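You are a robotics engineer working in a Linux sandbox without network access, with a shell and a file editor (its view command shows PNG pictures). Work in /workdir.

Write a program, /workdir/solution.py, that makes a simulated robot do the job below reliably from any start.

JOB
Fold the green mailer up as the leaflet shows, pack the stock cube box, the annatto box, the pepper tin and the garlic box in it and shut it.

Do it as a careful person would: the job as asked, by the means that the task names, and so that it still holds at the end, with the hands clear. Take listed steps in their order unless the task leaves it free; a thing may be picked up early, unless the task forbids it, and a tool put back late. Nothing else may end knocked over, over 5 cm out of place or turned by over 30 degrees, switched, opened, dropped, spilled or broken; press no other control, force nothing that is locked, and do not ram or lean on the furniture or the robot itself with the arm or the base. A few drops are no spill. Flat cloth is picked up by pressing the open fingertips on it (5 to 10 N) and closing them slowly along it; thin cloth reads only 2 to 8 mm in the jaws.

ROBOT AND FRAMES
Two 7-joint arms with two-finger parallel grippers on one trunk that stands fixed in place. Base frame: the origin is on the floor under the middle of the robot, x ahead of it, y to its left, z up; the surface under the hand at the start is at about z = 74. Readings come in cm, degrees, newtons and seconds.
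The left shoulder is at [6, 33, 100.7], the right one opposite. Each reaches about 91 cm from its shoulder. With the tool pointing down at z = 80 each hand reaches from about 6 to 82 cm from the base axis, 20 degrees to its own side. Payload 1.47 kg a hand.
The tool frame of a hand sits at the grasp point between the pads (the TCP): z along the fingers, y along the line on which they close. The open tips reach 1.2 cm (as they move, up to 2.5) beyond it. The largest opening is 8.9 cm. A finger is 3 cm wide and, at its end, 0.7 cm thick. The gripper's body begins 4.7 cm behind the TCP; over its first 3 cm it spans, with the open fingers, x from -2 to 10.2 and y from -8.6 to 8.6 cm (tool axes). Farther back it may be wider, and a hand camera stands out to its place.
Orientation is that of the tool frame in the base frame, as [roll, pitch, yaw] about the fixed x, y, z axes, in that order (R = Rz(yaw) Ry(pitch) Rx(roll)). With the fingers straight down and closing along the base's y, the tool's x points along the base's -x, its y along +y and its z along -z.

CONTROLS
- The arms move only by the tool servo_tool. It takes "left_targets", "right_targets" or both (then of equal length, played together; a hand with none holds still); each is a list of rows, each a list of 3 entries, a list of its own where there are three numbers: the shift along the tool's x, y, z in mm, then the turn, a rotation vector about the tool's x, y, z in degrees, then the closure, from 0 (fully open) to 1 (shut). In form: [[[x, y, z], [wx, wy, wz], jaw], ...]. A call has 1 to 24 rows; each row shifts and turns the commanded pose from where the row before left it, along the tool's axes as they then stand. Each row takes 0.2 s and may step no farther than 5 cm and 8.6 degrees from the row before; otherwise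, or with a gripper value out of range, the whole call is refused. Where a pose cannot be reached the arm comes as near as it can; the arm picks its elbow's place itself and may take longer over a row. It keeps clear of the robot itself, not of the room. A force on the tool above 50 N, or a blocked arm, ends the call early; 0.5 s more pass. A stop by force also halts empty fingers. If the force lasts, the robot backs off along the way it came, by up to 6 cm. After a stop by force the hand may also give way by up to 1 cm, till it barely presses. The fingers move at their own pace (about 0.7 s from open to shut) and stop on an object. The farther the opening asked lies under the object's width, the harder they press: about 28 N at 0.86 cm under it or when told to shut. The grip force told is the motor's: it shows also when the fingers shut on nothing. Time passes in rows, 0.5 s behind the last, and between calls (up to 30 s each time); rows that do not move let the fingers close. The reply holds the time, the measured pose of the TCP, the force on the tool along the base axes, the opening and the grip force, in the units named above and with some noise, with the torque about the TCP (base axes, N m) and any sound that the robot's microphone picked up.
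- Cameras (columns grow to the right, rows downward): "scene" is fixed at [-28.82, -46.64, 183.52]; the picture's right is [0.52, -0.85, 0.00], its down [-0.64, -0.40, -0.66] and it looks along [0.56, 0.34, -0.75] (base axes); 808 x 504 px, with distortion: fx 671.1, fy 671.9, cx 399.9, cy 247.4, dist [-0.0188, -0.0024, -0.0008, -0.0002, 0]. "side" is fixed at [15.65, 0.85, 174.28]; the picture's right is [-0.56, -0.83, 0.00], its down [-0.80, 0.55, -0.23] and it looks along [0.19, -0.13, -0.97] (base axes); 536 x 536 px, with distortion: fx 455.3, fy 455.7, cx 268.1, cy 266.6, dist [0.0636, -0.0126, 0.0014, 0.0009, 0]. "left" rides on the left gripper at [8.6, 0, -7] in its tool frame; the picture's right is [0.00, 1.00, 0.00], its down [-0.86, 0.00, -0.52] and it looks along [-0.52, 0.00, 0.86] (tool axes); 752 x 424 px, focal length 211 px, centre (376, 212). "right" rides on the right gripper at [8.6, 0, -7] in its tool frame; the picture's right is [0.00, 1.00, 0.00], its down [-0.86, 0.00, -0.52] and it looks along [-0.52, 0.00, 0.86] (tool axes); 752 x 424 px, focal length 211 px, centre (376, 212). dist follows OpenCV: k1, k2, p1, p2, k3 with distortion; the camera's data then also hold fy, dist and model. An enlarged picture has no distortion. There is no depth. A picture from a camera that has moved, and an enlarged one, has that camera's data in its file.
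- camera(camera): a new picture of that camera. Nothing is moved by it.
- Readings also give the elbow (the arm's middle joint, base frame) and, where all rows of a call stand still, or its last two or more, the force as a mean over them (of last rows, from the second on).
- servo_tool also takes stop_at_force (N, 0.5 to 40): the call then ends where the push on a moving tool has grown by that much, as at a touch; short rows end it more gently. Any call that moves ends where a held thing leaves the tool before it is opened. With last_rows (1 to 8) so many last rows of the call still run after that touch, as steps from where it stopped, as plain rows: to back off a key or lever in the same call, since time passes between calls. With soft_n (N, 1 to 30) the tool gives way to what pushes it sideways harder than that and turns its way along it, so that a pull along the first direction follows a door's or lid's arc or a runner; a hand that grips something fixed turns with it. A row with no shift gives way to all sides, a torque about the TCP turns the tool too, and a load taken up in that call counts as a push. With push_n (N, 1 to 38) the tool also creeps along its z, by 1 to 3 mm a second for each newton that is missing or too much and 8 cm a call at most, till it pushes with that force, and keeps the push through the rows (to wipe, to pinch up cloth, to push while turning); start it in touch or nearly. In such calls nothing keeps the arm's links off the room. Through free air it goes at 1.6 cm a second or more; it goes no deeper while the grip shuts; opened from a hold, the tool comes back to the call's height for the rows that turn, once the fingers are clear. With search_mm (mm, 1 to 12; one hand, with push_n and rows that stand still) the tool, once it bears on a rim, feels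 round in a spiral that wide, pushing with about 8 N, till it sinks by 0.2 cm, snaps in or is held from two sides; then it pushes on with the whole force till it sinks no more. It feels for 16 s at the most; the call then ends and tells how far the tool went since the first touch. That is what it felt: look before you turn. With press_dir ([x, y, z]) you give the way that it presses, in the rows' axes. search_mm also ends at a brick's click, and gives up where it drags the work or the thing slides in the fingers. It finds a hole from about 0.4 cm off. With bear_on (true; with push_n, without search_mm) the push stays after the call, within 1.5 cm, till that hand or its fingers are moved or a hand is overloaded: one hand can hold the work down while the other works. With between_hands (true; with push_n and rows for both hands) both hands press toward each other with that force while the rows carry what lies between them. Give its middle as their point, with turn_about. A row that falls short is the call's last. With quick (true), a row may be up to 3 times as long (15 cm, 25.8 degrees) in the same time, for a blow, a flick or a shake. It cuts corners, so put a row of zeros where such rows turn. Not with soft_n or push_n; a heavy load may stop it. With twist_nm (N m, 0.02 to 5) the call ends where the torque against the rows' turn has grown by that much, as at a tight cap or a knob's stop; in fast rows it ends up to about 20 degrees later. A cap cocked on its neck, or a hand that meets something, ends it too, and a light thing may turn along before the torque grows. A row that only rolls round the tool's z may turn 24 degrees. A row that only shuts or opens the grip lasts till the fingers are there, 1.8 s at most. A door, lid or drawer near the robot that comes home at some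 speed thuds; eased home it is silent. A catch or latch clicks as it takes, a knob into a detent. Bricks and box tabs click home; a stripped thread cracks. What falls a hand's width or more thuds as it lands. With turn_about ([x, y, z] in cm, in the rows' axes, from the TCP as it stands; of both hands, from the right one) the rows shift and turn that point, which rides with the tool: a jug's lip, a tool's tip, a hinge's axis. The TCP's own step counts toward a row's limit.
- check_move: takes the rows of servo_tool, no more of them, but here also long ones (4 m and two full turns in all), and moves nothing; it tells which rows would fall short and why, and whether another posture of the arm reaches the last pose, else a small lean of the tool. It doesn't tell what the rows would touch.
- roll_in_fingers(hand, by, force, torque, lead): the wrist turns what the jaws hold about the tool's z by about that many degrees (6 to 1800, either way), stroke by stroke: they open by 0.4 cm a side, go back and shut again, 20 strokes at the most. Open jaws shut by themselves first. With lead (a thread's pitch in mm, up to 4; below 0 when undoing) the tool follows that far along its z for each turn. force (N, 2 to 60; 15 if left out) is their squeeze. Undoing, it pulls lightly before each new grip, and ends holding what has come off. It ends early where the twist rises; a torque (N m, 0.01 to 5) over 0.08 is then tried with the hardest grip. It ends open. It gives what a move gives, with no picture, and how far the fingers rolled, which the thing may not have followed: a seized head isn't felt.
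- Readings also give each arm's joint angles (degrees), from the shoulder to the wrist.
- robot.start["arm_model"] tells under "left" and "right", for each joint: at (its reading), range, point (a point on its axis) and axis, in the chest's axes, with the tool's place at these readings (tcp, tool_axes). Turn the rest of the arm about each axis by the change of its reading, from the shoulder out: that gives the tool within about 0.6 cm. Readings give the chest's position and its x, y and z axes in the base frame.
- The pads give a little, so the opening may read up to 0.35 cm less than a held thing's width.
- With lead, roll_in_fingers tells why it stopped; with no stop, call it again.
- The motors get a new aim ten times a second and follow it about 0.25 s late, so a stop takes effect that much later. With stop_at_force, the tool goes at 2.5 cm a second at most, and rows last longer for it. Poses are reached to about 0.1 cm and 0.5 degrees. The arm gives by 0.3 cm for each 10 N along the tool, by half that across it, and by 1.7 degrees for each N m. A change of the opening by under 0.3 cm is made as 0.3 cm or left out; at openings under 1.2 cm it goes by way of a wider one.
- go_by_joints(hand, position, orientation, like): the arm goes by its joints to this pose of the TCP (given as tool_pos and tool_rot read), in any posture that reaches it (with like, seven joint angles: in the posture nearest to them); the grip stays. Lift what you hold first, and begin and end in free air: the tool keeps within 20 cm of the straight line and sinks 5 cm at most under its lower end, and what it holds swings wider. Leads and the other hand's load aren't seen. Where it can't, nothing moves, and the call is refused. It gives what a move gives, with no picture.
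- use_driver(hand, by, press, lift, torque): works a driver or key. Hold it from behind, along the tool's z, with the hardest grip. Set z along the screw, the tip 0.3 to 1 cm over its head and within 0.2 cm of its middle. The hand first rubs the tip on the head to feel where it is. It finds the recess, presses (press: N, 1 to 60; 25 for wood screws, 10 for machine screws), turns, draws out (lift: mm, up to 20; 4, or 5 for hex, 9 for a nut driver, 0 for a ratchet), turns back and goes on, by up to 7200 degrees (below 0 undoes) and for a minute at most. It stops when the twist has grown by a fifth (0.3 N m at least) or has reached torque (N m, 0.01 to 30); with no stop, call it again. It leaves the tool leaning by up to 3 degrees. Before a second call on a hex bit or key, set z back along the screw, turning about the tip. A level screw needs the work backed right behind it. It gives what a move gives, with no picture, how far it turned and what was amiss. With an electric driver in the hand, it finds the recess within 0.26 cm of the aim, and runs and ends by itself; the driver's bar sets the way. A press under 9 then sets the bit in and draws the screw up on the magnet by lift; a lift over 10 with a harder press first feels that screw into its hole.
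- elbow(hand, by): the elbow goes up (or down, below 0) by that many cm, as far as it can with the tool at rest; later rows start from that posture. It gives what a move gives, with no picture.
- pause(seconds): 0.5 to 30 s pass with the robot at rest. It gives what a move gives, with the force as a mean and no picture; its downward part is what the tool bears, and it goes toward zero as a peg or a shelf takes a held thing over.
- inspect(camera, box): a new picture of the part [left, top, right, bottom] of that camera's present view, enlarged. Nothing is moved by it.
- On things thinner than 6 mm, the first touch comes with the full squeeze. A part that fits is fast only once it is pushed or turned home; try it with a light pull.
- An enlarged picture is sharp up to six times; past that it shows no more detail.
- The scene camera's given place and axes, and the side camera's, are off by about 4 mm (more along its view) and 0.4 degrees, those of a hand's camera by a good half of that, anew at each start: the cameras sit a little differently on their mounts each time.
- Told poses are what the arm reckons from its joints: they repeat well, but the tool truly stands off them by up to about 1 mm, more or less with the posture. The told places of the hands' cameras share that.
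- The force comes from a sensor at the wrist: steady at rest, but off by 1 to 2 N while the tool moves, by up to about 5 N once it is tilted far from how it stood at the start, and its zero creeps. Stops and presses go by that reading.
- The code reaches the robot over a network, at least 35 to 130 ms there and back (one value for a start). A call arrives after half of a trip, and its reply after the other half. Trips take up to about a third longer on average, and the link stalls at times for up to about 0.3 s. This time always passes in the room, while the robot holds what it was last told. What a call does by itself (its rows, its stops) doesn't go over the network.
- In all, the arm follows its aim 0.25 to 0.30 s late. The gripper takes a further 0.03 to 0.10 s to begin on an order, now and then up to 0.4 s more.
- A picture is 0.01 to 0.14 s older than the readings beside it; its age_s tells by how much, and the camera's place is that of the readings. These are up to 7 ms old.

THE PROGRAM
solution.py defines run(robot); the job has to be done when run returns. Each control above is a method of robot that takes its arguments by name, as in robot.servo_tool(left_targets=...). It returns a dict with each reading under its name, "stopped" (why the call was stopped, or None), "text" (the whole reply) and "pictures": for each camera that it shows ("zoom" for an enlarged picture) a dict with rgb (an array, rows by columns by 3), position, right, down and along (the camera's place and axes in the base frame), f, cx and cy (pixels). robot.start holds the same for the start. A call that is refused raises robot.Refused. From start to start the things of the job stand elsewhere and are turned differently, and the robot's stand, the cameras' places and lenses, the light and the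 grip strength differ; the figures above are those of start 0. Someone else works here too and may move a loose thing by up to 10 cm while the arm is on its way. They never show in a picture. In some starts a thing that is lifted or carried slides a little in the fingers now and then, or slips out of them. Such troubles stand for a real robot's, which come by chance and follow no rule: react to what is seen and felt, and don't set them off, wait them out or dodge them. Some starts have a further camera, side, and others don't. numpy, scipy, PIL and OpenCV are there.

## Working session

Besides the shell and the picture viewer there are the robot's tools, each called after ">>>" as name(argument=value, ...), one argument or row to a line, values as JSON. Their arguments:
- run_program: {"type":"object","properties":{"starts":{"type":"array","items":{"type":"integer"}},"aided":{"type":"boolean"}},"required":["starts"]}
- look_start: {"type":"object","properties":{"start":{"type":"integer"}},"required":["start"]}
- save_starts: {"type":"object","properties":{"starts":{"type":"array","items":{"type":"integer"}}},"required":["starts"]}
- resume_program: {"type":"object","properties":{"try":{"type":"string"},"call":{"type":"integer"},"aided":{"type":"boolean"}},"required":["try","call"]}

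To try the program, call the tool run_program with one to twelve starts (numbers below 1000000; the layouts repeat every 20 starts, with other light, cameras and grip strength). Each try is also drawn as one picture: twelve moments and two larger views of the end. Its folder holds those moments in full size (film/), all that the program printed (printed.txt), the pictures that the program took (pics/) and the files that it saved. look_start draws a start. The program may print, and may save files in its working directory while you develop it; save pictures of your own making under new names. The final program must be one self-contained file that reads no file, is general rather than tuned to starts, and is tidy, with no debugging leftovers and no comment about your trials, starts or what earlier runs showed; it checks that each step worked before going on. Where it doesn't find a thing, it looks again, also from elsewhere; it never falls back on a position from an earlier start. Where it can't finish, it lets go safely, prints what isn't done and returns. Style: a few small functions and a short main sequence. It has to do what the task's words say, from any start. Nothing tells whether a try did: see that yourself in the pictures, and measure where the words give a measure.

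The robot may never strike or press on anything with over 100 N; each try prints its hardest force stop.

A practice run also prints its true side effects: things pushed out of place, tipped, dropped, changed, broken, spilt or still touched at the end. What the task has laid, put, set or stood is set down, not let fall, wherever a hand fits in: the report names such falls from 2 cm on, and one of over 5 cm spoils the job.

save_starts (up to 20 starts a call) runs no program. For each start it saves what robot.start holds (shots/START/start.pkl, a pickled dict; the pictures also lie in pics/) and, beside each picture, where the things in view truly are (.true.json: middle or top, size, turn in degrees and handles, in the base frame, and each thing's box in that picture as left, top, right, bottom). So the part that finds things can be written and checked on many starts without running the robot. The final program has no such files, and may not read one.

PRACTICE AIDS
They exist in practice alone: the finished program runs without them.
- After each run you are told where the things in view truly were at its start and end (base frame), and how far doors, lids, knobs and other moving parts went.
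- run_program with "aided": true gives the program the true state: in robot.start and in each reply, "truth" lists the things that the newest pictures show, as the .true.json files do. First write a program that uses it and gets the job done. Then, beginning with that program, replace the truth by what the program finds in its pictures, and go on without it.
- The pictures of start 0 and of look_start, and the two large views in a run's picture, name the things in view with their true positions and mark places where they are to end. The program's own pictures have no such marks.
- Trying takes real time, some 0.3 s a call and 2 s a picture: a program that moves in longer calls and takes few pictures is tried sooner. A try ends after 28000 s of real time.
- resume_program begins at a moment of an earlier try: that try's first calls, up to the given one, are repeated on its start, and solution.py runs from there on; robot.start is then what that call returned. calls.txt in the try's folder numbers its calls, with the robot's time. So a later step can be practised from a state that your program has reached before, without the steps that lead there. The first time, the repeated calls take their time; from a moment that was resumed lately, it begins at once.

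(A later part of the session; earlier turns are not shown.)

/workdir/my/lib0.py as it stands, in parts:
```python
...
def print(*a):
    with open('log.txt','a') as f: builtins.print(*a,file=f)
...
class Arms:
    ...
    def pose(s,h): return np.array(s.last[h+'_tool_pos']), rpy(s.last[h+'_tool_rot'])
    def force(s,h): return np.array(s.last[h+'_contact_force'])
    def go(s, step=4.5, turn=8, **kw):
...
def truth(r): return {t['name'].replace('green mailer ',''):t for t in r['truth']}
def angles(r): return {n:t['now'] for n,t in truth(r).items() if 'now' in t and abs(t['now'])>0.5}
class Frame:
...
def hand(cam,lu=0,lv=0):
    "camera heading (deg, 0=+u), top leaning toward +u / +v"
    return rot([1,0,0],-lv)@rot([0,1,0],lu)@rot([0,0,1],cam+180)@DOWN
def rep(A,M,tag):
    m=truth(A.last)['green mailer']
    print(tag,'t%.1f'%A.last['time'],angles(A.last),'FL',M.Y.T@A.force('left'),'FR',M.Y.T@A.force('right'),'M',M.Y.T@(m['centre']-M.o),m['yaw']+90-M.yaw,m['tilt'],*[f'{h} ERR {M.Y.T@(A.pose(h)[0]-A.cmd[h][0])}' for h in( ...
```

```bash
cd /workdir; cat >> my/lib0.py <<'E'
def reach(j): return float(np.interp(j,[0,.1,.2,.35,.5,.7,.85,1],[1.22,1.57,1.85,2.16,2.38,2.53,2.54,2.47]))
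def pad(j,side): return (0,side*4.44*(1-j),reach(j))
E
cat > my/e3.py <<'E'
def run(robot):
    A=Arms(robot); M=Frame(robot.start)
    RL=hand(-90,25,0); J=0; off=pad(J,1)
    A.go(left=[M.tip([4.5,-4,10],RL)],right=[M.tip([-12.5,-30,15],hand(90))])
    RR=hand(90,-6); print(RR)
    off=pad(J,-np.sign(RR[0,1]))
    T=lambda u,h: M.tip([u,4,h],RR,J,off)
    A.go(left=[M.tip([4.5,3,1.5],RL)],right=[T(-12,3)])
    A.go(left=[M.tip([4.5,3,-.1],RL)],step=.4)
    robot.inspect(camera='scene',box=[200,240,360,380])
    def tip(): p,R=A.pose('right'); return M.Y.T@(p+R@off-M.o)
    def st(tag,n=2): A.go(right=[(None,None,None)]*n); rep(A,M,f'{tag} {np.round(tip(),2).tolist()}')
    A.go(right=[T(-11.7,.5)],step=1);A.go(right=[T(-11.7,.0)],step=.2); st('down')
    for u in np.arange(-11.3,-10.6,.1):
        A.go(right=[T(u,.0)]+[(None,None,None)]*2,step=.2); rep(A,M,f'{u:.1f} {np.round(tip(),2).tolist()}')
        if (M.Y.T@A.force('right'))[0]<-4: break
    robot.inspect(camera='right',box=[150,170,350,320])
    robot.camera(camera='scene')
    def arc(a):
        a=np.radians(a); return T(u+5.77-5.77*np.cos(a)-.15*np.sin(a),max(.0,5.77*np.sin(a)-min(.5,a*.8)))
    for a in (3,10,20,30,45): A.go(right=[arc(a-2.5),arc(a)],step=.3); st(a)
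    robot.inspect(camera='scene',box=[200,220,360,360])
    A.go(right=[T(-12,3.5)],step=1); st('rel'); st('wait',20)
    if not angles(A.last): return
    A.go(right=[T(-12,8)]); RR=hand(90,-15); J=1; off=pad(1,0); A.go(right=[T(-13,8)]*3)
    for a in (60,90,105,120):
        h=4.5 if a<100 else 4
        u=-5.4-h/np.tan(np.radians(a))-1.0
        A.go(right=[T(-13,.4),T(-11.8,.4),T(-9.8,3),T(u,h)],step=.8); st(a)
        A.go(right=[T(-13,h)],step=1.5); st('rel'); 
    st('wait',20)
    robot.inspect(camera='scene',box=[200,220,360,360])
E
cat my/lib0.py my/e3.py > solution.py
```

```text
(no output)
```

>>> run_program(
  starts=[3],
  aided=true,
)

```text
start 3: the program ran to its end; ended at 39 s after 31 calls; force stops 0; side effects: mailer is still touched; picture: runs/008_start3/film.png
truly, at the start (base frame, cm): green mailer middle [36.6, 24.4, 74.1], turned -100.0 degrees; stock cube box middle [62.3, -10.6, 75.8], turned 130.0 degrees; green mailer inside top [37.0, 24.3, 74.3], turned -100.0 degrees; annatto box middle [57.1, -15.4, 75.8], turned 123.0 degrees; pepper tin middle [51.0, -18.9, 75.8], turned 129.0 degrees; garlic box middle [45.9, -23.7, 75.8], turned 125.0 degrees; green mailer back wall middle [44.7, 22.9, 74.1], turned to -0.0 degrees (shut 90.0, open 0.0); green mailer right back ear middle [42.6, 11.8, 74.1], turned to 0.0 degrees (shut 90.0, open 0.0); green mailer right outer wall middle [34.4, 12.3, 74.1], turned to -0.0 degrees (shut 90.0, open 0.0); green mailer lid middle [52.7, 21.5, 74.1], turned to -0.0 degrees (shut 90.0, open 0.0); green mailer right lid wing middle [51.0, 11.3, 74.1], turned to 0.0 degrees (shut 90.0, open 0.0); green mailer right wall top middle [33.8, 9.1, 74.1], turned to 0.0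 degrees (shut 90.0, open 0.0); green mailer front wall middle [28.4, 25.9, 74.1], turned to 0.0 degrees (shut 90.0, open 0.0); green mailer left back ear middle [46.6, 34.1, 74.1], turned to 0.0 degrees (shut 90.0, open 0.0); green mailer right inner wall middle [33.3, 6.0, 74.1], turned to 0.0 degrees (shut 90.0, open 0.0); green mailer right front ear middle [26.5, 14.7, 74.1], turned to -0.0 degrees (shut 90.0, open 0.0)
truly, at the end (base frame, cm): green mailer middle [37.0, 24.4, 74.2], turned -101.0 degrees; stock cube box middle [62.3, -10.6, 75.8], turned 130.0 degrees; green mailer inside top [37.4, 24.3, 74.3], turned -101.0 degrees; annatto box middle [57.1, -15.4, 75.8], turned 123.0 degrees; pepper tin middle [51.0, -18.9, 75.8], turned 129.0 degrees; garlic box middle [45.9, -23.7, 75.8], turned 125.0 degrees; green mailer back wall middle [45.2, 22.8, 74.2], turned to 0.0 degrees (shut 90.0, open 0.0); green mailer front wall middle [28.9, 25.9, 74.2], turned to 0.2 degrees (shut 90.0, open 0.0); green mailer left back ear middle [47.2, 34.0, 74.2], turned to 0.1 degrees (shut 90.0, open 0.0); green mailer left front ear middle [31.1, 37.1, 74.2], turned to -0.0 degrees (shut 90.0, open 0.0); green mailer left outer wall middle [39.3, 36.4, 74.2], turned to 0.2 degrees (shut 90.0, open 0.0); green mailer lid middle [53.2, 21.3, 74.2], turned to -0.0 degrees (shut 90.0, open 0.0); green mailer left lid wing middle [55.2, 31.5, 74.2], turned to 0.0 degrees (shut 90.0, open 0.0); green mailer left wall top middle [39.9, 39.6, 74.2], turned to -0.0 degrees (shut 90.0, open 0.0); green mailer right back ear middle [42.9, 11.7, 74.2], turned to 0.0 degrees (shut 90.0, open 0.0); green mailer right front ear middle [26.9, 14.8, 74.2], turned to -0.0 degrees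 (shut 90.0, open 0.0)
truly, parts that move: green mailer back wall turns from 90 (shut) to 0 (open) degrees: -0 at the start, -0 to 9.9 on the way, 0 at the end; green mailer right back ear turns from 90 (shut) to 0 (open) degrees: 0 at the start, 0 to 0 on the way, 0 at the end; green mailer right outer wall turns from 90 (shut) to 0 (open) degrees: -0 at the start, -0 to -0 on the way, -0 at the end; green mailer lid turns from 90 (shut) to 0 (open) degrees: -0 at the start, -0 to 0.1 on the way, -0 at the end; green mailer right lid wing turns from 90 (shut) to 0 (open) degrees: 0 at the start, 0 to 0 on the way, 0 at the end; green mailer right wall top turns from 90 (shut) to 0 (open) degrees: 0 at the start, 0 to 0 on the way, 0 at the end; green mailer front wall turns from 90 (shut) to 0 (open) degrees: 0 at the start, 0 to 8 on the way, 0.2 at the end; green mailer left back ear turns from 90 (shut) to 0 (open) degrees: 0 at the start, 0 to 0.1 on the way, 0.1 at the end
```

```bash
cd /workdir; d=$(ls -d runs/*|tail -1); cat $d/log.txt
```

```text
[[ 0.   1.   0.1]
 [ 1.  -0.   0. ]
 [ 0.   0.1 -1. ]]
down [-11.78, 3.99, 0.07] t10.4 {} FL [-3.6 -0.9 12.5] FR [-0.1 -0.   0.5] M [0.  0.  0.1] 0.0 0
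-11.3 [-11.33, 4.0, 0.07] t12.0 {} FL [-3.6 -0.9 12.5] FR [-0.2 -0.3  0.5] M [0.  0.  0.1] 0.0 0
-11.2 [-11.23, 4.04, 0.08] t13.3 {} FL [-3.5 -0.8 12.3] FR [0.6 0.8 1.7] M [0.  0.  0.1] 0.0 0
-11.1 [-11.19, 3.95, 0.08] t14.5 {} FL [-3.3 -0.8 12.2] FR [-0.2  0.3  0.8] M [0.  0.  0.1] 0.0 0
-11.0 [-11.1, 3.97, 0.07] t15.7 {} FL [-2.8 -1.  12. ] FR [-1.7  0.1  0.3] M [0.  0.  0.2] 0.0 0
-10.9 [-11.04, 3.98, 0.08] t16.9 {} FL [-1.7 -0.6 11.5] FR [-2.5  0.1  0.3] M [0.1 0.  0.2] 0.0 0
-10.8 [-11.0, 3.99, 0.08] t18.1 {} FL [-1.2 -0.7 10.9] FR [-3.  -0.   0.3] M [0.1 0.  0.2] 0.0 0
-10.7 [-10.9, 4.02, 0.07] t19.3 {} FL [-0.  -0.3 10.6] FR [-4.  -0.4  0.4] M [0.2 0.  0.2] 0.0 0
-10.6 [-10.89, 4.01, 0.07] t20.5 {} FL [ 0.3 -0.5 10.2] FR [-4.2  0.3  0.3] M [0.2 0.  0.2] 0.0 0
3 [-10.87, 4.0, 0.3] t22.6 {'front wall': 0.6} FL [ 0.5 -0.5 10.3] FR [-4.1  0.2 -0.1] M [0.2 0.  0.2] 0.0 0
10 [-10.8, 3.97, 0.9] t24.7 {'front wall': 1.6, 'back wall': 2.4} FL [ 0.9 -0.6 10.3] FR [-3.8  0.4 -0.3] M [0.3 0.1 0.4] 0.0 2
20 [-10.68, 4.04, 1.71] t27.1 {'front wall': 3.0, 'back wall': 4.6} FL [ 1.7 -0.7 10.6] FR [-5.6 -1.1 -0.7] M [0.3 0.1 0.6] 0.0 5
30 [-10.5, 4.04, 2.52] t29.5 {'front wall': 4.6, 'back wall': 6.9, 'left outer wall': 0.8} FL [ 2.8 -0.6 10.6] FR [-7.8 -0.3  0.3] M [0.4 0.1 0.8] 0.0 7
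45 [-9.96, 4.14, 3.7] t32.1 {'back wall': 9.9, 'front wall': 8.0, 'left outer wall': 1.1} FL [ 7.3 -0.5  8.6] FR [-11.1  -0.5   1. ] M [0.7 0.1 1.1] -1.0 10 left ERR [0.7 0.  0.5] right ERR [-0.9  0.2  0.1]
rel [-11.98, 4.01, 3.51] t34.3 {} FL [ 3.9 -0.7  9. ] FR [0.  0.  0.3] M [0.5 0.1 0.2] -1.0 0
wait [-11.99, 4.02, 3.52] t38.9 {} FL [ 3.7 -0.7  9. ] FR [0.  0.  0.3] M [0.4 0.1 0.2] -1.0 0
```

```bash
cd /workdir
cat > my/e3.py <<'E'
def run(robot):
    A=Arms(robot); M=Frame(robot.start)
    RL=hand(-150,0,35); J=0; V=-2.7
    A.go(left=[M.tip([-3.5,9,10],RL)],right=[M.tip([-12.5,-30,15],hand(90))])
    RR=hand(90,-6)
    off=pad(J,-np.sign(RR[0,1]))
    T=lambda u,h: M.tip([u,V,h],RR,J,off)
    A.go(left=[M.tip([-2.5,8,2],RL)],right=[T(-12,3)])
    A.go(left=[M.tip([-2.5,8,0],RL)],step=.3,stop_at_force=4)
    A.go(left=[(A.cmd['left'][0]-[0,0,.45],None,None)],step=.3)
    robot.camera(camera='scene')
    def tip(): p,R=A.pose('right'); return M.Y.T@(p+R@off-M.o)
    def st(tag,n=2): A.go(right=[(None,None,None)]*n); rep(A,M,f'{tag} {np.round(tip(),2).tolist()}')
    A.go(right=[T(-11.7,.5)],step=1);A.go(right=[T(-11.7,.0)],step=.2); st('down')
    u=-10.75
    A.go(right=[T(u,.0)],step=.2); st('push')
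    def arc(a):
        a=np.radians(a); return T(u+5.77-5.77*np.cos(a)-.15*np.sin(a),max(.0,5.77*np.sin(a)))
    for a in (5,15,25,35,45,60): A.go(right=[arc(a-5),arc(a)],step=.3); st(a)
    robot.inspect(camera='scene',box=[200,220,360,360])
    A.go(right=[T(-12,3.5)],step=1); st('rel'); st('wait',20)
    if not angles(A.last): return
    A.go(right=[T(-12,8)]); RR=hand(90,-15); J=1; off=pad(1,0); A.go(right=[T(-13,8)]*3)
    V=-4
    for a in (75,90,105,120):
        h=4.5 if a<100 else 4
        u=-5.4-h/np.tan(np.radians(a))-1.0
        A.go(right=[T(-13,.4),T(-11.8,.4),T(-9.8,3),T(u,h)],step=.8); st(a,5)
        A.go(right=[T(-13,h)],step=1.5); st('rel',5); 
    st('wait',20)
    robot.inspect(camera='scene',box=[200,220,360,360])
E
cat my/lib0.py my/e3.py > solution.py
```

```text
(no output)
```

>>> run_program(
  starts=[3],
  aided=true,
)

```text
start 3: the program ran to its end; ended at 80 s after 46 calls; force stops 0; side effects: mailer is still touched; picture: runs/009_start3/film.png
truly, at the start (base frame, cm): green mailer middle [36.6, 24.4, 74.1], turned -100.0 degrees; stock cube box middle [62.3, -10.6, 75.8], turned 130.0 degrees; green mailer inside top [37.0, 24.3, 74.3], turned -100.0 degrees; annatto box middle [57.1, -15.4, 75.8], turned 123.0 degrees; pepper tin middle [51.0, -18.9, 75.8], turned 129.0 degrees; garlic box middle [45.9, -23.7, 75.8], turned 125.0 degrees; green mailer back wall middle [44.7, 22.9, 74.1], turned to -0.0 degrees (shut 90.0, open 0.0); green mailer right back ear middle [42.6, 11.8, 74.1], turned to 0.0 degrees (shut 90.0, open 0.0); green mailer right outer wall middle [34.4, 12.3, 74.1], turned to -0.0 degrees (shut 90.0, open 0.0); green mailer lid middle [52.7, 21.5, 74.1], turned to -0.0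 degrees (shut 90.0, open 0.0); green mailer right lid wing middle [51.0, 11.3, 74.1], turned to 0.0 degrees (shut 90.0, open 0.0); green mailer right wall top middle [33.8, 9.1, 74.1], turned to 0.0 degrees (shut 90.0, open 0.0); green mailer front wall middle [28.4, 25.9, 74.1], turned to 0.0 degrees (shut 90.0, open 0.0); green mailer left back ear middle [46.6, 34.1, 74.1], turned to 0.0 degrees (shut 90.0, open 0.0); green mailer right inner wall middle [33.3, 6.0, 74.1], turned to 0.0 degrees (shut 90.0, open 0.0); green mailer right front ear middle [26.5, 14.7, 74.1], turned to -0.0 degrees (shut 90.0, open 0.0)
truly, at the end (base frame, cm): green mailer middle [36.8, 24.4, 74.2], turned -99.0 degrees; stock cube box middle [62.3, -10.6, 75.8], turned 130.0 degrees; green mailer inside top [37.2, 24.4, 74.3], turned -99.0 degrees; annatto box middle [57.1, -15.4, 75.8], turned 123.0 degrees; pepper tin middle [51.0, -18.9, 75.8], turned 129.0 degrees; garlic box middle [45.9, -23.7, 75.8], turned 125.0 degrees; green mailer left outer wall middle [38.8, 36.5, 74.2], turned to 0.7 degrees (shut 90.0, open 0.0); green mailer left front ear middle [30.6, 36.9, 74.2], turned to 0.4 degrees (shut 90.0, open 0.0); green mailer left wall top middle [39.3, 39.7, 74.2], turned to -0.0 degrees (shut 90.0, open 0.0); green mailer front wall middle [28.7, 25.7, 74.2], turned to 0.9 degrees (shut 90.0, open 0.0); green mailer left inner wall middle [39.8, 42.9, 74.3], turned to -0.0 degrees (shut 90.0, open 0.0); green mailer left back ear middle [46.7, 34.4, 74.2], turned to 0.7 degrees (shut 90.0, open 0.0); green mailer right front ear middle [27.0, 14.5, 74.2], turned to -0.0 degrees (shut 90.0, open 0.0); green mailer back wall middle [45.1, 23.1, 74.2], turned to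 -0.0 degrees (shut 90.0, open 0.0); green mailer right outer wall middle [34.9, 12.3, 74.2], turned to -0.0 degrees (shut 90.0, open 0.0); green mailer left lid wing middle [54.8, 32.0, 74.2], turned to 0.5 degrees (shut 90.0, open 0.0)
truly, parts that move: green mailer back wall turns from 90 (shut) to 0 (open) degrees: -0 at the start, -0 to -0 on the way, -0 at the end; green mailer right back ear turns from 90 (shut) to 0 (open) degrees: 0 at the start, 0 to 0 on the way, 0 at the end; green mailer right outer wall turns from 90 (shut) to 0 (open) degrees: -0 at the start, -0.1 to -0 on the way, -0 at the end; green mailer lid turns from 90 (shut) to 0 (open) degrees: -0 at the start, -0 to -0 on the way, -0 at the end; green mailer right lid wing turns from 90 (shut) to 0 (open) degrees: 0 at the start, 0 to 0 on the way, 0 at the end; green mailer right wall top turns from 90 (shut) to 0 (open) degrees: 0 at the start, 0 to 0 on the way, 0 at the end; green mailer front wall turns from 90 (shut) to 0 (open) degrees: 0 at the start, 0 to 2.5 on the way, 0.9 at the end; green mailer left back ear turns from 90 (shut) to 0 (open) degrees: 0 at the start, 0 to 0.7 on the way, 0.7 at the end
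```

```bash
cd /workdir; d=$(ls -d runs/*|tail -1); cat $d/log.txt
```

```text
STOPPED stopped in row 6 (left hand): the force on the tool changed by as much as was asked; the commanded pose now lies on the row's line, as far along as the tool got
down [-11.77, -2.73, 0.02] t11.3 {} FL [-1.3 -1.4 11.3] FR [-0.   0.1  0.3] M [0.  0.  0.1] 0.0 0
push [-11.04, -2.81, 0.08] t13.9 {} FL [-0.1 -1.3 10.7] FR [-3.1 -0.7  0.8] M [0.1 0.  0.2] 0.0 0
5 [-10.89, -2.85, 0.36] t16.1 {'front wall': 2.5} FL [ 0.5 -0.9 10.6] FR [-2.3 -1.3 -0.4] M [0.2 0.  0.2] 1.0 0
15 [-10.69, -2.76, 1.52] t18.4 {'front wall': 1.0, 'left outer wall': 0.7, 'left back ear': 0.7} FL [ 0.5 -1.  10.4] FR [-0.1 -0.   0.3] M [0.2 0.  0.2] 1.0 0
25 [-10.43, -2.73, 2.41] t20.8 {'left outer wall': 0.7, 'front wall': 1.0, 'left back ear': 0.7} FL [ 0.4 -1.  10.5] FR [-0.1  0.1  0. ] M [0.2 0.  0.2] 1.0 0
35 [-9.88, -2.75, 3.34] t23.2 {'left outer wall': 0.7, 'front wall': 1.0, 'left back ear': 0.7} FL [ 0.5 -0.8 10.4] FR [-0.3 -0.1  0. ] M [0.2 0.  0.2] 1.0 0
45 [-9.29, -2.75, 4.12] t25.6 {'left outer wall': 0.7, 'front wall': 1.0, 'left back ear': 0.7} FL [ 0.5 -0.8 10.4] FR [-0.1 -0.2  0.3] M [0.2 0.  0.2] 1.0 0
60 [-8.1, -2.73, 4.97] t28.3 {'left outer wall': 0.7, 'front wall': 1.0, 'left back ear': 0.7} FL [ 0.7 -0.9 10.3] FR [-0.3  0.  -0.1] M [0.2 0.  0.2] 1.0 0
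rel [-12.17, -2.76, 3.48] t31.0 {'left outer wall': 0.7, 'front wall': 1.0, 'left back ear': 0.7} FL [ 0.6 -0.9 10.4] FR [-0.1 -0.2  0.2] M [0.2 0.  0.2] 1.0 0
wait [-12.17, -2.76, 3.48] t35.6 {'left outer wall': 0.7, 'front wall': 1.0, 'left back ear': 0.7} FL [ 0.4 -0.9 10.3] FR [ 0.  -0.2  0.2] M [0.2 0.  0.2] 1.0 0
75 [-7.77, -4.0, 4.55] t44.3 {'left outer wall': 0.7, 'front wall': 1.0, 'left back ear': 0.7} FL [ 0.4 -0.6 10.1] FR [-0.2  0.4  0.3] M [0.2 0.  0.2] 1.0 0
rel [-13.17, -4.03, 4.52] t47.2 {'left outer wall': 0.7, 'front wall': 1.0, 'left back ear': 0.7, 'left lid wing': 0.6} FL [ 0.6 -0.7 10.2] FR [-0.1  0.3  0.3] M [0.2 0.  0.2] 1.0 0
90 [-6.59, -4.09, 4.55] t53.0 {'left outer wall': 0.7, 'front wall': 1.0, 'left back ear': 0.7} FL [ 0.4 -0.4 10.2] FR [-0.   0.2  0.2] M [0.2 0.  0.2] 1.0 0
rel [-13.21, -4.07, 4.5] t56.2 {'left outer wall': 0.7, 'front wall': 1.0, 'left back ear': 0.7, 'left lid wing': 0.6} FL [ 0.7 -0.5 10. ] FR [0.  0.4 0.2] M [0.2 0.  0.2] 1.0 0
105 [-5.55, -4.04, 4.03] t62.2 {'left outer wall': 0.7, 'front wall': 1.0, 'left back ear': 0.7} FL [ 0.3 -0.4 10.2] FR [-0.1  0.3  0.3] M [0.2 0.  0.2] 1.0 0
rel [-13.3, -4.03, 4.03] t65.6 {'left outer wall': 0.7, 'front wall': 1.0, 'left back ear': 0.7, 'left lid wing': 0.6} FL [ 0.7 -0.4 10.1] FR [-0.1  0.4  0.1] M [0.2 0.  0.2] 1.0 0
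120 [-4.42, -4.04, 3.99] t71.7 {'left outer wall': 0.7, 'front wall': 1.0, 'left back ear': 0.7} FL [ 0.6 -0.3 10.2] FR [-0.2  0.2  0.3] M [0.2 0.  0.2] 1.0 0
rel [-13.26, -4.06, 3.94] t75.1 {'left outer wall': 0.7, 'front wall': 0.9, 'left back ear': 0.7} FL [ 0.5 -0.3 10. ] FR [-0.4  0.4  0.3] M [0.2 0.  0.2] 1.0 0
wait [-13.25, -4.06, 3.94] t79.7 {'left outer wall': 0.7, 'front wall': 0.9, 'left back ear': 0.7} FL [ 0.6 -0.6 10. ] FR [-0.3  0.2  0.3] M [0.2 0.  0.2] 1.0 0
```

```bash
cd /workdir; sed -i "s/abs(t\['now'\])>0.5/abs(t['now'])>1.2/" my/lib0.py
cat > my/e3.py <<'E'
def run(robot):
    A=Arms(robot); M=Frame(robot.start)
    RL=hand(-90,35); J=.6; V=3.5
    A.go(left=[M.tip([1,V,10],RL)],right=[M.tip([-12.5,-30,15],hand(90))])
    RR=hand(90,-7)
    off=pad(J,-np.sign(RR[0,1]))
    T=lambda u,h: M.tip([u,V,h],RR,J,off)
    A.go(left=[M.tip([.5,V,2],RL)],right=[T(-12,3)])
    A.go(left=[M.tip([.5,V,0],RL)],step=.3,stop_at_force=4)
    A.go(left=[(A.cmd['left'][0]-[0,0,.55],None,None)],step=.3)
    robot.camera(camera='scene')
    def tip(): p,R=A.pose('right'); return M.Y.T@(p+R@off-M.o)
    def st(tag,n=2):
        if n: A.go(right=[(None,None,None)]*n)
        rep(A,M,f'{tag} {np.round(tip(),2).tolist()}')
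    A.go(right=[T(-11.7,.5)],step=1);A.go(right=[T(-11.7,.0)],step=.2)
    u=-10.8
    A.go(right=[T(u,.0)],step=.2); st('push',0)
    def arc(a):
        a=np.radians(a); return T(u+5.77-5.77*np.cos(a)-.15*np.sin(a),max(.0,5.77*np.sin(a)))
    pd=(RR.T@[1,0,0]).tolist()
    A.go(right=[arc(0)]*5+[arc(a) for a in np.arange(1.5,21,1.5)],push_n=6,press_dir=pd); st(20,0); st(20)
    if 'front wall' not in angles(A.last): return
    A.cmd['right']=(A.pose('right')[0],A.cmd['right'][1]); u=-11.1
    for a in (30,45): A.go(right=[arc(a-5),arc(a)],step=.3); st(a)
    A.go(right=[T(-12,3.5)],step=1); st('rel'); st('wait',20)
    A.go(right=[T(-12,8)]); A.cmd['right']=A.pose('right'); RR=hand(90,-30); J=1; off=pad(1,0); A.go(right=[T(-13,8)]*3)
    for a in (60,75,90,105,120):
        h=4.5 if a<100 else 4
        u=-5.4-h/np.tan(np.radians(a))-.8
        A.go(right=[T(-13,.5),T(-11.5,.5),T(-9.8,3),T(u,h)],step=.8); st(a,5)
        A.go(right=[T(-13,h)],step=1.5); st('rel',5); 
    st('wait',20)
    robot.inspect(camera='scene',box=[200,220,360,360])
E
cat my/lib0.py my/e3.py > solution.py
```

```text
(no output)
```

>>> run_program(
  starts=[3],
  aided=true,
)

```text
start 3: the program ran to its end; ended at 18 s after 10 calls; force stops 0; side effects: mailer is still touched; picture: runs/010_start3/film.png
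truly, at the start (base frame, cm): green mailer middle [36.6, 24.4, 74.1], turned -100.0 degrees; stock cube box middle [62.3, -10.6, 75.8], turned 130.0 degrees; green mailer inside top [37.0, 24.3, 74.3], turned -100.0 degrees; annatto box middle [57.1, -15.4, 75.8], turned 123.0 degrees; pepper tin middle [51.0, -18.9, 75.8], turned 129.0 degrees; garlic box middle [45.9, -23.7, 75.8], turned 125.0 degrees; green mailer back wall middle [44.7, 22.9, 74.1], turned to -0.0 degrees (shut 90.0, open 0.0); green mailer right back ear middle [42.6, 11.8, 74.1], turned to 0.0 degrees (shut 90.0, open 0.0); green mailer right outer wall middle [34.4, 12.3, 74.1], turned to -0.0 degrees (shut 90.0, open 0.0); green mailer lid middle [52.7, 21.5, 74.1], turned to -0.0 degrees (shut 90.0, open 0.0); green mailer right lid wing middle [51.0, 11.3, 74.1], turned to 0.0 degrees (shut 90.0, open 0.0); green mailer right wall top middle [33.8, 9.1, 74.1], turned to 0.0 degrees (shut 90.0, open 0.0); green mailer front wall middle [28.4, 25.9, 74.1], turned to 0.0 degrees (shut 90.0, open 0.0); green mailer left back ear middle [46.6, 34.1, 74.1], turned to 0.0 degrees (shut 90.0, open 0.0); green mailer right inner wall middle [33.3, 6.0, 74.1], turned to 0.0 degrees (shut 90.0, open 0.0); green mailer right front ear middle [26.5, 14.7, 74.1], turned to -0.0 degrees (shut 90.0, open 0.0)
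truly, at the end (base frame, cm): green mailer middle [36.9, 24.3, 74.1], turned -100.0 degrees; stock cube box middle [62.3, -10.6, 75.8], turned 130.0 degrees; green mailer inside top [37.3, 24.2, 74.3], turned -100.0 degrees; annatto box middle [57.1, -15.4, 75.8], turned 123.0 degrees; pepper tin middle [51.0, -18.9, 75.8], turned 129.0 degrees; garlic box middle [45.9, -23.7, 75.8], turned 125.0 degrees; green mailer front wall middle [28.8, 25.7, 74.2], turned to 0.0 degrees (shut 90.0, open 0.0); green mailer back wall middle [45.1, 22.9, 74.1], turned to 0.0 degrees (shut 90.0, open 0.0); green mailer left front ear middle [30.8, 36.9, 74.2], turned to 0.0 degrees (shut 90.0, open 0.0); green mailer left outer wall middle [39.0, 36.4, 74.2], turned to 0.0 degrees (shut 90.0, open 0.0); green mailer left back ear middle [46.9, 34.1, 74.2], turned to 0.0 degrees (shut 90.0, open 0.0); green mailer left wall top middle [39.6, 39.5, 74.2], turned to -0.0 degrees (shut 90.0, open 0.0); green mailer lid middle [53.1, 21.5, 74.2], turned to 0.0 degrees (shut 90.0, open 0.0); green mailer left inner wall middle [40.1, 42.7, 74.2], turned to -0.0 degrees (shut 90.0, open 0.0); green mailer right front ear middle [27.0, 14.5, 74.2], turned to 0.0 degrees (shut 90.0, open 0.0); green mailer right outer wall middle [34.8, 12.2, 74.2], turned to 0.0 degrees (shut 90.0, open 0.0)
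truly, parts that move: green mailer back wall turns from 90 (shut) to 0 (open) degrees: -0 at the start, -0 to -0 on the way, 0 at the end; green mailer right back ear turns from 90 (shut) to 0 (open) degrees: 0 at the start, 0 to 0 on the way, 0 at the end; green mailer right outer wall turns from 90 (shut) to 0 (open) degrees: -0 at the start, -0 to -0 on the way, 0 at the end; green mailer lid turns from 90 (shut) to 0 (open) degrees: -0 at the start, -0 to -0 on the way, 0 at the end; green mailer right lid wing turns from 90 (shut) to 0 (open) degrees: 0 at the start, 0 to 0 on the way, 0 at the end; green mailer right wall top turns from 90 (shut) to 0 (open) degrees: 0 at the start, 0 to 0 on the way, 0 at the end; green mailer front wall turns from 90 (shut) to 0 (open) degrees: 0 at the start, 0 to 0 on the way, 0 at the end; green mailer left back ear turns from 90 (shut) to 0 (open) degrees: 0 at the start, 0 to 0 on the way, 0 at the end
```

```bash
cd /workdir; d=$(ls -d runs/*|tail -1); cat $d/log.txt
```

```text
STOPPED stopped in row 7 (left hand): the force on the tool changed by as much as was asked; the commanded pose now lies on the row's line, as far along as the tool got
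push [-11.1, 3.49, 0.06] t12.5 {} FL [-2.3 -0.3 12.4] FR [-3.2 -0.2  2.4] M [0.  0.  0.1] 0.0 0
20 [-9.74, 3.48, 1.98] t16.7 {} FL [ 2.1 -0.8 10.2] FR [-0.1  0.2  0.2] M [ 0.3 -0.   0.1] 0.0 0
20 [-9.76, 3.48, 1.99] t17.7 {} FL [ 2.  -0.8 10.1] FR [-0.1  0.2  0.3] M [ 0.3 -0.   0.1] 0.0 0
```

```bash
cd /workdir; ls runs/008_start3/pics/*zoom.png; python3 - <<'E'
import cv2,glob,numpy as np
a=cv2.imread(sorted(glob.glob('runs/008_start3/pics/*zoom.png'))[1])
b=cv2.imread(sorted(glob.glob('runs/005_start3/pics/*zoom.png'))[1]); print(a.shape,b.shape)
b=cv2.resize(b[330:490,290:560],None,fx=a.shape[0]/160,fy=a.shape[0]/160,interpolation=cv2.INTER_CUBIC)
im=np.hstack([a,b[:a.shape[0]]]); cv2.imwrite('my/m.png',(255*(im/255.)**.55).astype(np.uint8))
E
```

```text
runs/008_start3/pics/005_zoom.png
runs/008_start3/pics/019_zoom.png
runs/008_start3/pics/033_zoom.png
(424, 752, 3) (507, 808, 3)
```

View /workdir/my/m.png

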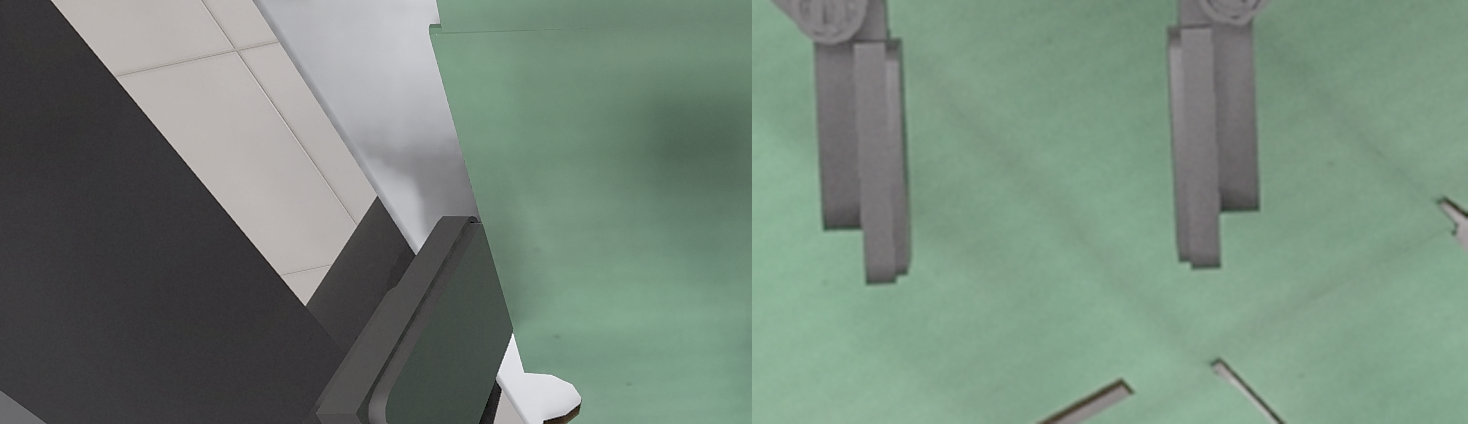

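```bash
cd /workdir
cat > my/e4.py <<'E'
def run(robot):
    A=Arms(robot); M=Frame(robot.start); V=3
    def T(u,h,phi,w):
        j=1-w/8.88; R=hand(-90,phi); return M.tip([u,V,h],R,j,pad(j,np.sign(R[0,1])))
    def st(tag,n=2):
        if n: A.go(left=[(None,None,None)]*n)
        rep(A,M,f"{tag} w{A.last['left_gripper_width']} g{A.last['left_grasp_force']} T{A.last['left_wrist_torque']}")
    robot.inspect(camera='scene',box=[200,220,360,360])
    u=-3.1; w=8.4
    A.go(left=[T(u,1.5,-2,w)]); A.go(left=[T(u,0,-2,w)],step=.25,stop_at_force=3)
    p,R=A.pose('left'); h=(p+R@pad(1-w/8.88,np.sign(hand(-90)[0,1])))[2]-74; print(h)
    h-=.35
    A.go(left=[T(u,h,-2,w)]); st('press')
    A.go(left=[T(u-d/2,h,-2,w-d) for d in (.3,.3,.6,.6,.9,.9)]); st('squeeze'); u-=.45; w-=.9
    d=w-5.77
    def at(phi,sq): 
        f=np.radians(phi); ww=d*np.cos(f)+np.sqrt(5.77**2-(d*np.sin(f))**2)-sq
        return T(u,h+max(0,.68*np.sin(f)),phi,ww)
    last=-2
    for phi in (2,8,16,24,32,40):
        A.go(left=[at(f,f*.015) for f in np.linspace(last,phi,5)[1:]]); last=phi; st(phi)
    robot.inspect(camera='scene',box=[200,220,360,360])
    A.go(left=[at(40,-1.5)]*3); st('open')
    A.go(left=[(A.cmd['left'][0]+[0,0,7],None,None)]); st('up'); st('wait',20)
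    if 'front wall' not in angles(A.last): return
    M=Frame(A.last); a0=angles(A.last)['front wall']
    def G(a,j,r=2.5):
        f=np.radians(a); return M.tip([-5.4-r*np.cos(f),V,.15+r*np.sin(f)],hand(-90,max(a,38)-90),j)
    A.go(left=[G(60,.8,10),G(a0,.8,7),G(a0,.8,4.5),G(max(a0,38),.8,3.5),G(max(a0,38),.8),G(max(a0,38),1)],step=2); st('grip')
    for a in (60,75,90,105,120,135):
        A.go(left=[G(x,1) for x in np.linspace(max(a0,38),a,12)]); st(a,5)
        A.go(left=[G(a,.7),G(a,.7,7.5)],step=1); st('rel',5)
        M=Frame(A.last); a0=angles(A.last)['front wall']
        if a<135: A.go(left=[G((a+a0)/2,.8,7.5),G(a0,.8,7),G(a0,.8,4.5),G(max(a0,38),.8,3.5),G(max(a0,38),.8),G(max(a0,38),1)],step=2)
    st('wait',20)
    robot.inspect(camera='scene',box=[200,220,360,360])
E
cat my/lib0.py my/e4.py > solution.py
```

```text
(no output)
```

>>> run_program(
  starts=[3],
  aided=true,
)

```text
start 3: the program ran to its end; ended at 34 s after 25 calls; force stops 0; side effects: none; picture: runs/011_start3/film.png
truly, at the start (base frame, cm): green mailer middle [36.6, 24.4, 74.1], turned -100.0 degrees; stock cube box middle [62.3, -10.6, 75.8], turned 130.0 degrees; green mailer inside top [37.0, 24.3, 74.3], turned -100.0 degrees; annatto box middle [57.1, -15.4, 75.8], turned 123.0 degrees; pepper tin middle [51.0, -18.9, 75.8], turned 129.0 degrees; garlic box middle [45.9, -23.7, 75.8], turned 125.0 degrees; green mailer back wall middle [44.7, 22.9, 74.1], turned to -0.0 degrees (shut 90.0, open 0.0); green mailer right back ear middle [42.6, 11.8, 74.1], turned to 0.0 degrees (shut 90.0, open 0.0); green mailer right outer wall middle [34.4, 12.3, 74.1], turned to -0.0 degrees (shut 90.0, open 0.0); green mailer lid middle [52.7, 21.5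, 74.1], turned to -0.0 degrees (shut 90.0, open 0.0); green mailer right lid wing middle [51.0, 11.3, 74.1], turned to 0.0 degrees (shut 90.0, open 0.0); green mailer right wall top middle [33.8, 9.1, 74.1], turned to 0.0 degrees (shut 90.0, open 0.0); green mailer front wall middle [28.4, 25.9, 74.1], turned to 0.0 degrees (shut 90.0, open 0.0); green mailer left back ear middle [46.6, 34.1, 74.1], turned to 0.0 degrees (shut 90.0, open 0.0); green mailer right inner wall middle [33.3, 6.0, 74.1], turned to 0.0 degrees (shut 90.0, open 0.0); green mailer right front ear middle [26.5, 14.7, 74.1], turned to -0.0 degrees (shut 90.0, open 0.0)
truly, at the end (base frame, cm): green mailer middle [36.5, 24.5, 74.2], turned -100.0 degrees; stock cube box middle [62.3, -10.6, 75.8], turned 130.0 degrees; green mailer inside top [36.9, 24.4, 74.3], turned -100.0 degrees; annatto box middle [57.1, -15.4, 75.8], turned 123.0 degrees; pepper tin middle [51.0, -18.9, 75.8], turned 129.0 degrees; garlic box middle [45.9, -23.7, 75.8], turned 125.0 degrees; green mailer front wall middle [28.3, 25.9, 74.2], turned to 1.0 degrees (shut 90.0, open 0.0); green mailer left front ear middle [30.4, 37.1, 74.2], turned to 0.0 degrees (shut 90.0, open 0.0); green mailer left outer wall middle [38.6, 36.5, 74.2], turned to 0.0 degrees (shut 90.0, open 0.0); green mailer left wall top middle [39.2, 39.7, 74.2], turned to -0.0 degrees (shut 90.0, open 0.0); green mailer back wall middle [44.7, 23.0, 74.2], turned to -0.0 degrees (shut 90.0, open 0.0); green mailer right front ear middle [26.4, 14.7, 74.2], turned to -0.0 degrees (shut 90.0, open 0.0); green mailer left back ear middle [46.5, 34.2, 74.2], turned to 0.0 degrees (shut 90.0, open 0.0); green mailer right outer wall middle [34.3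, 12.4, 74.2], turned to 0.1 degrees (shut 90.0, open 0.0); green mailer left inner wall middle [39.7, 42.8, 74.2], turned to -0.0 degrees (shut 90.0, open 0.0); green mailer right wall top middle [33.7, 9.2, 74.2], turned to -0.0 degrees (shut 90.0, open 0.0)
truly, parts that move: green mailer back wall turns from 90 (shut) to 0 (open) degrees: -0 at the start, -0 to -0 on the way, -0 at the end; green mailer right back ear turns from 90 (shut) to 0 (open) degrees: 0 at the start, 0 to 0 on the way, 0 at the end; green mailer right outer wall turns from 90 (shut) to 0 (open) degrees: -0 at the start, -0 to 0.1 on the way, 0.1 at the end; green mailer lid turns from 90 (shut) to 0 (open) degrees: -0 at the start, -0 to -0 on the way, -0 at the end; green mailer right lid wing turns from 90 (shut) to 0 (open) degrees: 0 at the start, 0 to 0 on the way, 0 at the end; green mailer right wall top turns from 90 (shut) to 0 (open) degrees: 0 at the start, 0 to 0 on the way, -0 at the end; green mailer front wall turns from 90 (shut) to 0 (open) degrees: 0 at the start, 0 to 1 on the way, 1 at the end; green mailer left back ear turns from 90 (shut) to 0 (open) degrees: 0 at the start, 0 to 0 on the way, 0 at the end
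```

```bash
cd /workdir; d=$(ls -d runs/*|tail -1); cat $d/log.txt | sed 's/FR \[[^]]*\]//'
```

```text
STOPPED stopped in row 6 (left hand): the force on the tool changed by as much as was asked; the commanded pose now lies on the row's line, as far along as the tool got
0.3608392428387077
press w8.43 g2.8 T[0.08, 0.17, 0.01] t6.6 {} FL [ 1.1 -1.9  6.7]  M [0.  0.  0.1] 0.0 0
squeeze w7.76 g6.1 T[0.13, 0.09, -0.01] t9.9 {} FL [-2.4 -0.7  7.4]  M [-0.1 -0.   0.1] 0.0 0
STOPPED stopped in row 4 (left hand): the held thing left the tool; the commanded pose is now the measured one
2 w7.48 g0.2 T[0.04, -0.04, -0.01] t13.0 {} FL [-0.4 -0.5  1.9]  M [0.  0.  0.1] 0.0 0
8 w7.53 g1.2 T[0.07, -0.07, 0.02] t15.4 {} FL [1.  0.7 3.3]  M [0.  0.  0.1] 0.0 0
16 w7.28 g0.8 T[0.14, -0.07, -0.04] t17.7 {} FL [ 1.2 -0.2  3.1]  M [0.  0.  0.1] 0.0 0
24 w7.03 g1.3 T[0.07, -0.03, -0.04] t20.1 {} FL [ 1.8 -0.7  2.8]  M [0.  0.  0.1] 0.0 0
32 w6.75 g0.1 T[0.11, 0.03, -0.07] t22.5 {} FL [ 0.8 -1.   2.1]  M [-0.2 -0.   0.2] 0.0 0
40 w6.52 g0.0 T[0.03, 0.0, -0.07] t24.9 {} FL [ 0.6 -0.9  2.5]  M [-0.2 -0.   0.1] 0.0 0
open w8.57 g0.2 T[0.09, -0.08, -0.11] t27.1 {} FL [ 1.5 -0.9  2.8]  M [-0.1  0.1  0.1] 0.0 0
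up w8.51 g0.0 T[0.04, 0.11, -0.04] t29.1 {} FL [ 1.  -0.3  0. ]  M [-0.1  0.1  0.2] 0.0 0
wait w8.51 g0.2 T[0.04, 0.13, -0.04] t33.6 {} FL [ 0.9 -0.4 -0.3]  M [-0.1  0.1  0.2] 0.0 0
```

```bash
cd /workdir; python3 - <<'E'
s=open('my/e4.py').read()
s=s.replace("h-=.35","h-=.75")
s=s.replace("for d in (.3,.3,.6,.6,.9,.9)]); st('squeeze'); u-=.45; w-=.9","for d in (.3,.3,.6,.6,.9,.9,1.2,1.2)]); st('squeeze'); u-=.6; w-=1.2")
s=s.replace("for phi in (2,8,16,24,32,40):","for phi in (-1,0,1,2,4,8,12,16,24,32,40):").replace("at(f,f*.015)","at(f,np.interp(f,[-2,0,8,40],[0,.3,.6,1]))").replace("last=phi; st(phi)","last=phi; st(phi)\n        if A.last['left_grasp_force']<1.5: return")
open('my/e4.py','w').write(s)
E
cat my/lib0.py my/e4.py > solution.py
```

```text
(no output)
```

>>> run_program(
  starts=[3],
  aided=true,
)

```text
start 3: the program ran to its end; ended at 26 s after 19 calls; force stops 0; side effects: mailer is still touched; picture: runs/012_start3/film.png
truly, at the start (base frame, cm): green mailer middle [36.6, 24.4, 74.1], turned -100.0 degrees; stock cube box middle [62.3, -10.6, 75.8], turned 130.0 degrees; green mailer inside top [37.0, 24.3, 74.3], turned -100.0 degrees; annatto box middle [57.1, -15.4, 75.8], turned 123.0 degrees; pepper tin middle [51.0, -18.9, 75.8], turned 129.0 degrees; garlic box middle [45.9, -23.7, 75.8], turned 125.0 degrees; green mailer back wall middle [44.7, 22.9, 74.1], turned to -0.0 degrees (shut 90.0, open 0.0); green mailer right back ear middle [42.6, 11.8, 74.1], turned to 0.0 degrees (shut 90.0, open 0.0); green mailer right outer wall middle [34.4, 12.3, 74.1], turned to -0.0 degrees (shut 90.0, open 0.0); green mailer lid middle [52.7, 21.5, 74.1], turned to -0.0 degrees (shut 90.0, open 0.0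); green mailer right lid wing middle [51.0, 11.3, 74.1], turned to 0.0 degrees (shut 90.0, open 0.0); green mailer right wall top middle [33.8, 9.1, 74.1], turned to 0.0 degrees (shut 90.0, open 0.0); green mailer front wall middle [28.4, 25.9, 74.1], turned to 0.0 degrees (shut 90.0, open 0.0); green mailer left back ear middle [46.6, 34.1, 74.1], turned to 0.0 degrees (shut 90.0, open 0.0); green mailer right inner wall middle [33.3, 6.0, 74.1], turned to 0.0 degrees (shut 90.0, open 0.0); green mailer right front ear middle [26.5, 14.7, 74.1], turned to -0.0 degrees (shut 90.0, open 0.0)
truly, at the end (base frame, cm): green mailer middle [37.3, 24.3, 74.1], turned -100.0 degrees; stock cube box middle [62.3, -10.6, 75.8], turned 130.0 degrees; green mailer inside top [37.7, 24.2, 74.3], turned -100.0 degrees; annatto box middle [57.1, -15.4, 75.8], turned 123.0 degrees; pepper tin middle [51.0, -18.9, 75.8], turned 129.0 degrees; garlic box middle [45.9, -23.7, 75.8], turned 125.0 degrees; green mailer front wall middle [29.1, 25.8, 74.2], turned to 0.1 degrees (shut 90.0, open 0.0); green mailer left front ear middle [31.3, 36.9, 74.2], turned to 0.0 degrees (shut 90.0, open 0.0); green mailer left outer wall middle [39.5, 36.3, 74.2], turned to 0.5 degrees (shut 90.0, open 0.0); green mailer right front ear middle [27.2, 14.6, 74.2], turned to 0.0 degrees (shut 90.0, open 0.0); green mailer left wall top middle [40.0, 39.5, 74.2], turned to -0.0 degrees (shut 90.0, open 0.0); green mailer back wall middle [45.5, 22.8, 74.2], turned to 0.0 degrees (shut 90.0, open 0.0); green mailer right outer wall middle [35.1, 12.2, 74.2], turned to 0.2 degrees (shut 90.0, open 0.0); green mailer left inner wall middle [40.6, 42.6, 74.2], turned to -0.0 degrees (shut 90.0, open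 0.0); green mailer left back ear middle [47.3, 34.0, 74.2], turned to 0.2 degrees (shut 90.0, open 0.0); green mailer right wall top middle [34.5, 9.0, 74.2], turned to -0.0 degrees (shut 90.0, open 0.0)
truly, parts that move: green mailer back wall turns from 90 (shut) to 0 (open) degrees: -0 at the start, -0 to 0.1 on the way, 0 at the end; green mailer right back ear turns from 90 (shut) to 0 (open) degrees: 0 at the start, 0 to 0 on the way, 0 at the end; green mailer right outer wall turns from 90 (shut) to 0 (open) degrees: -0 at the start, -0 to 0.3 on the way, 0.2 at the end; green mailer lid turns from 90 (shut) to 0 (open) degrees: -0 at the start, -0 to -0 on the way, -0 at the end; green mailer right lid wing turns from 90 (shut) to 0 (open) degrees: 0 at the start, 0 to 0 on the way, 0 at the end; green mailer right wall top turns from 90 (shut) to 0 (open) degrees: 0 at the start, 0 to 0 on the way, -0 at the end; green mailer front wall turns from 90 (shut) to 0 (open) degrees: 0 at the start, 0 to 5.3 on the way, 0.1 at the end; green mailer left back ear turns from 90 (shut) to 0 (open) degrees: 0 at the start, 0 to 0.2 on the way, 0.2 at the end
```

```bash
cd /workdir; d=$(ls -d runs/*|tail -1); cat $d/log.txt | sed 's/FR \[[^]]*\]//'
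```

```text
STOPPED stopped in row 6 (left hand): the force on the tool changed by as much as was asked; the commanded pose now lies on the row's line, as far along as the tool got
0.3608392428387077
press w8.76 g7.5 T[0.08, 0.23, 0.0] t6.6 {} FL [-1.3 -1.6 14.5]  M [0.  0.  0.1] 0.0 0
squeeze w7.67 g12.9 T[0.2, 0.22, 0.03] t10.3 {} FL [-5.8 -0.8 17.4]  M [-0.1 -0.   0.1] 0.0 0
-1 w7.48 g12.2 T[-0.02, -0.16, -0.03] t13.2 {} FL [-6.  -0.4 16.6]  M [0.1 0.  0.1] 0.0 0
0 w7.28 g10.8 T[-0.05, -0.28, -0.05] t15.6 {} FL [-4.1 -0.2 13.9]  M [ 0.5 -0.   0.1] 0.0 0
1 w7.25 g10.2 T[-0.05, -0.33, -0.05] t18.0 {'front wall': 1.3} FL [-3.2  1.1 13.2]  M [ 0.5 -0.   0.1] 0.0 0
2 w7.25 g9.3 T[0.11, -0.36, 0.0] t20.3 {'front wall': 2.8} FL [-3.3 -0.1 12. ]  M [ 0.5 -0.   0.1] 0.0 0
4 w7.11 g11.4 T[0.12, -0.41, 0.01] t23.2 {'front wall': 5.3} FL [-4.3 -1.9 13.4]  M [0.6 0.  0.1] 0.0 0
STOPPED stopped in row 4 (left hand): the held thing left the tool; the commanded pose is now the measured one
8 w6.55 g0.4 T[0.09, -0.04, -0.01] t26.0 {} FL [-0.  -0.4  2.1]  M [0.7 0.  0.1] 0.0 0
```

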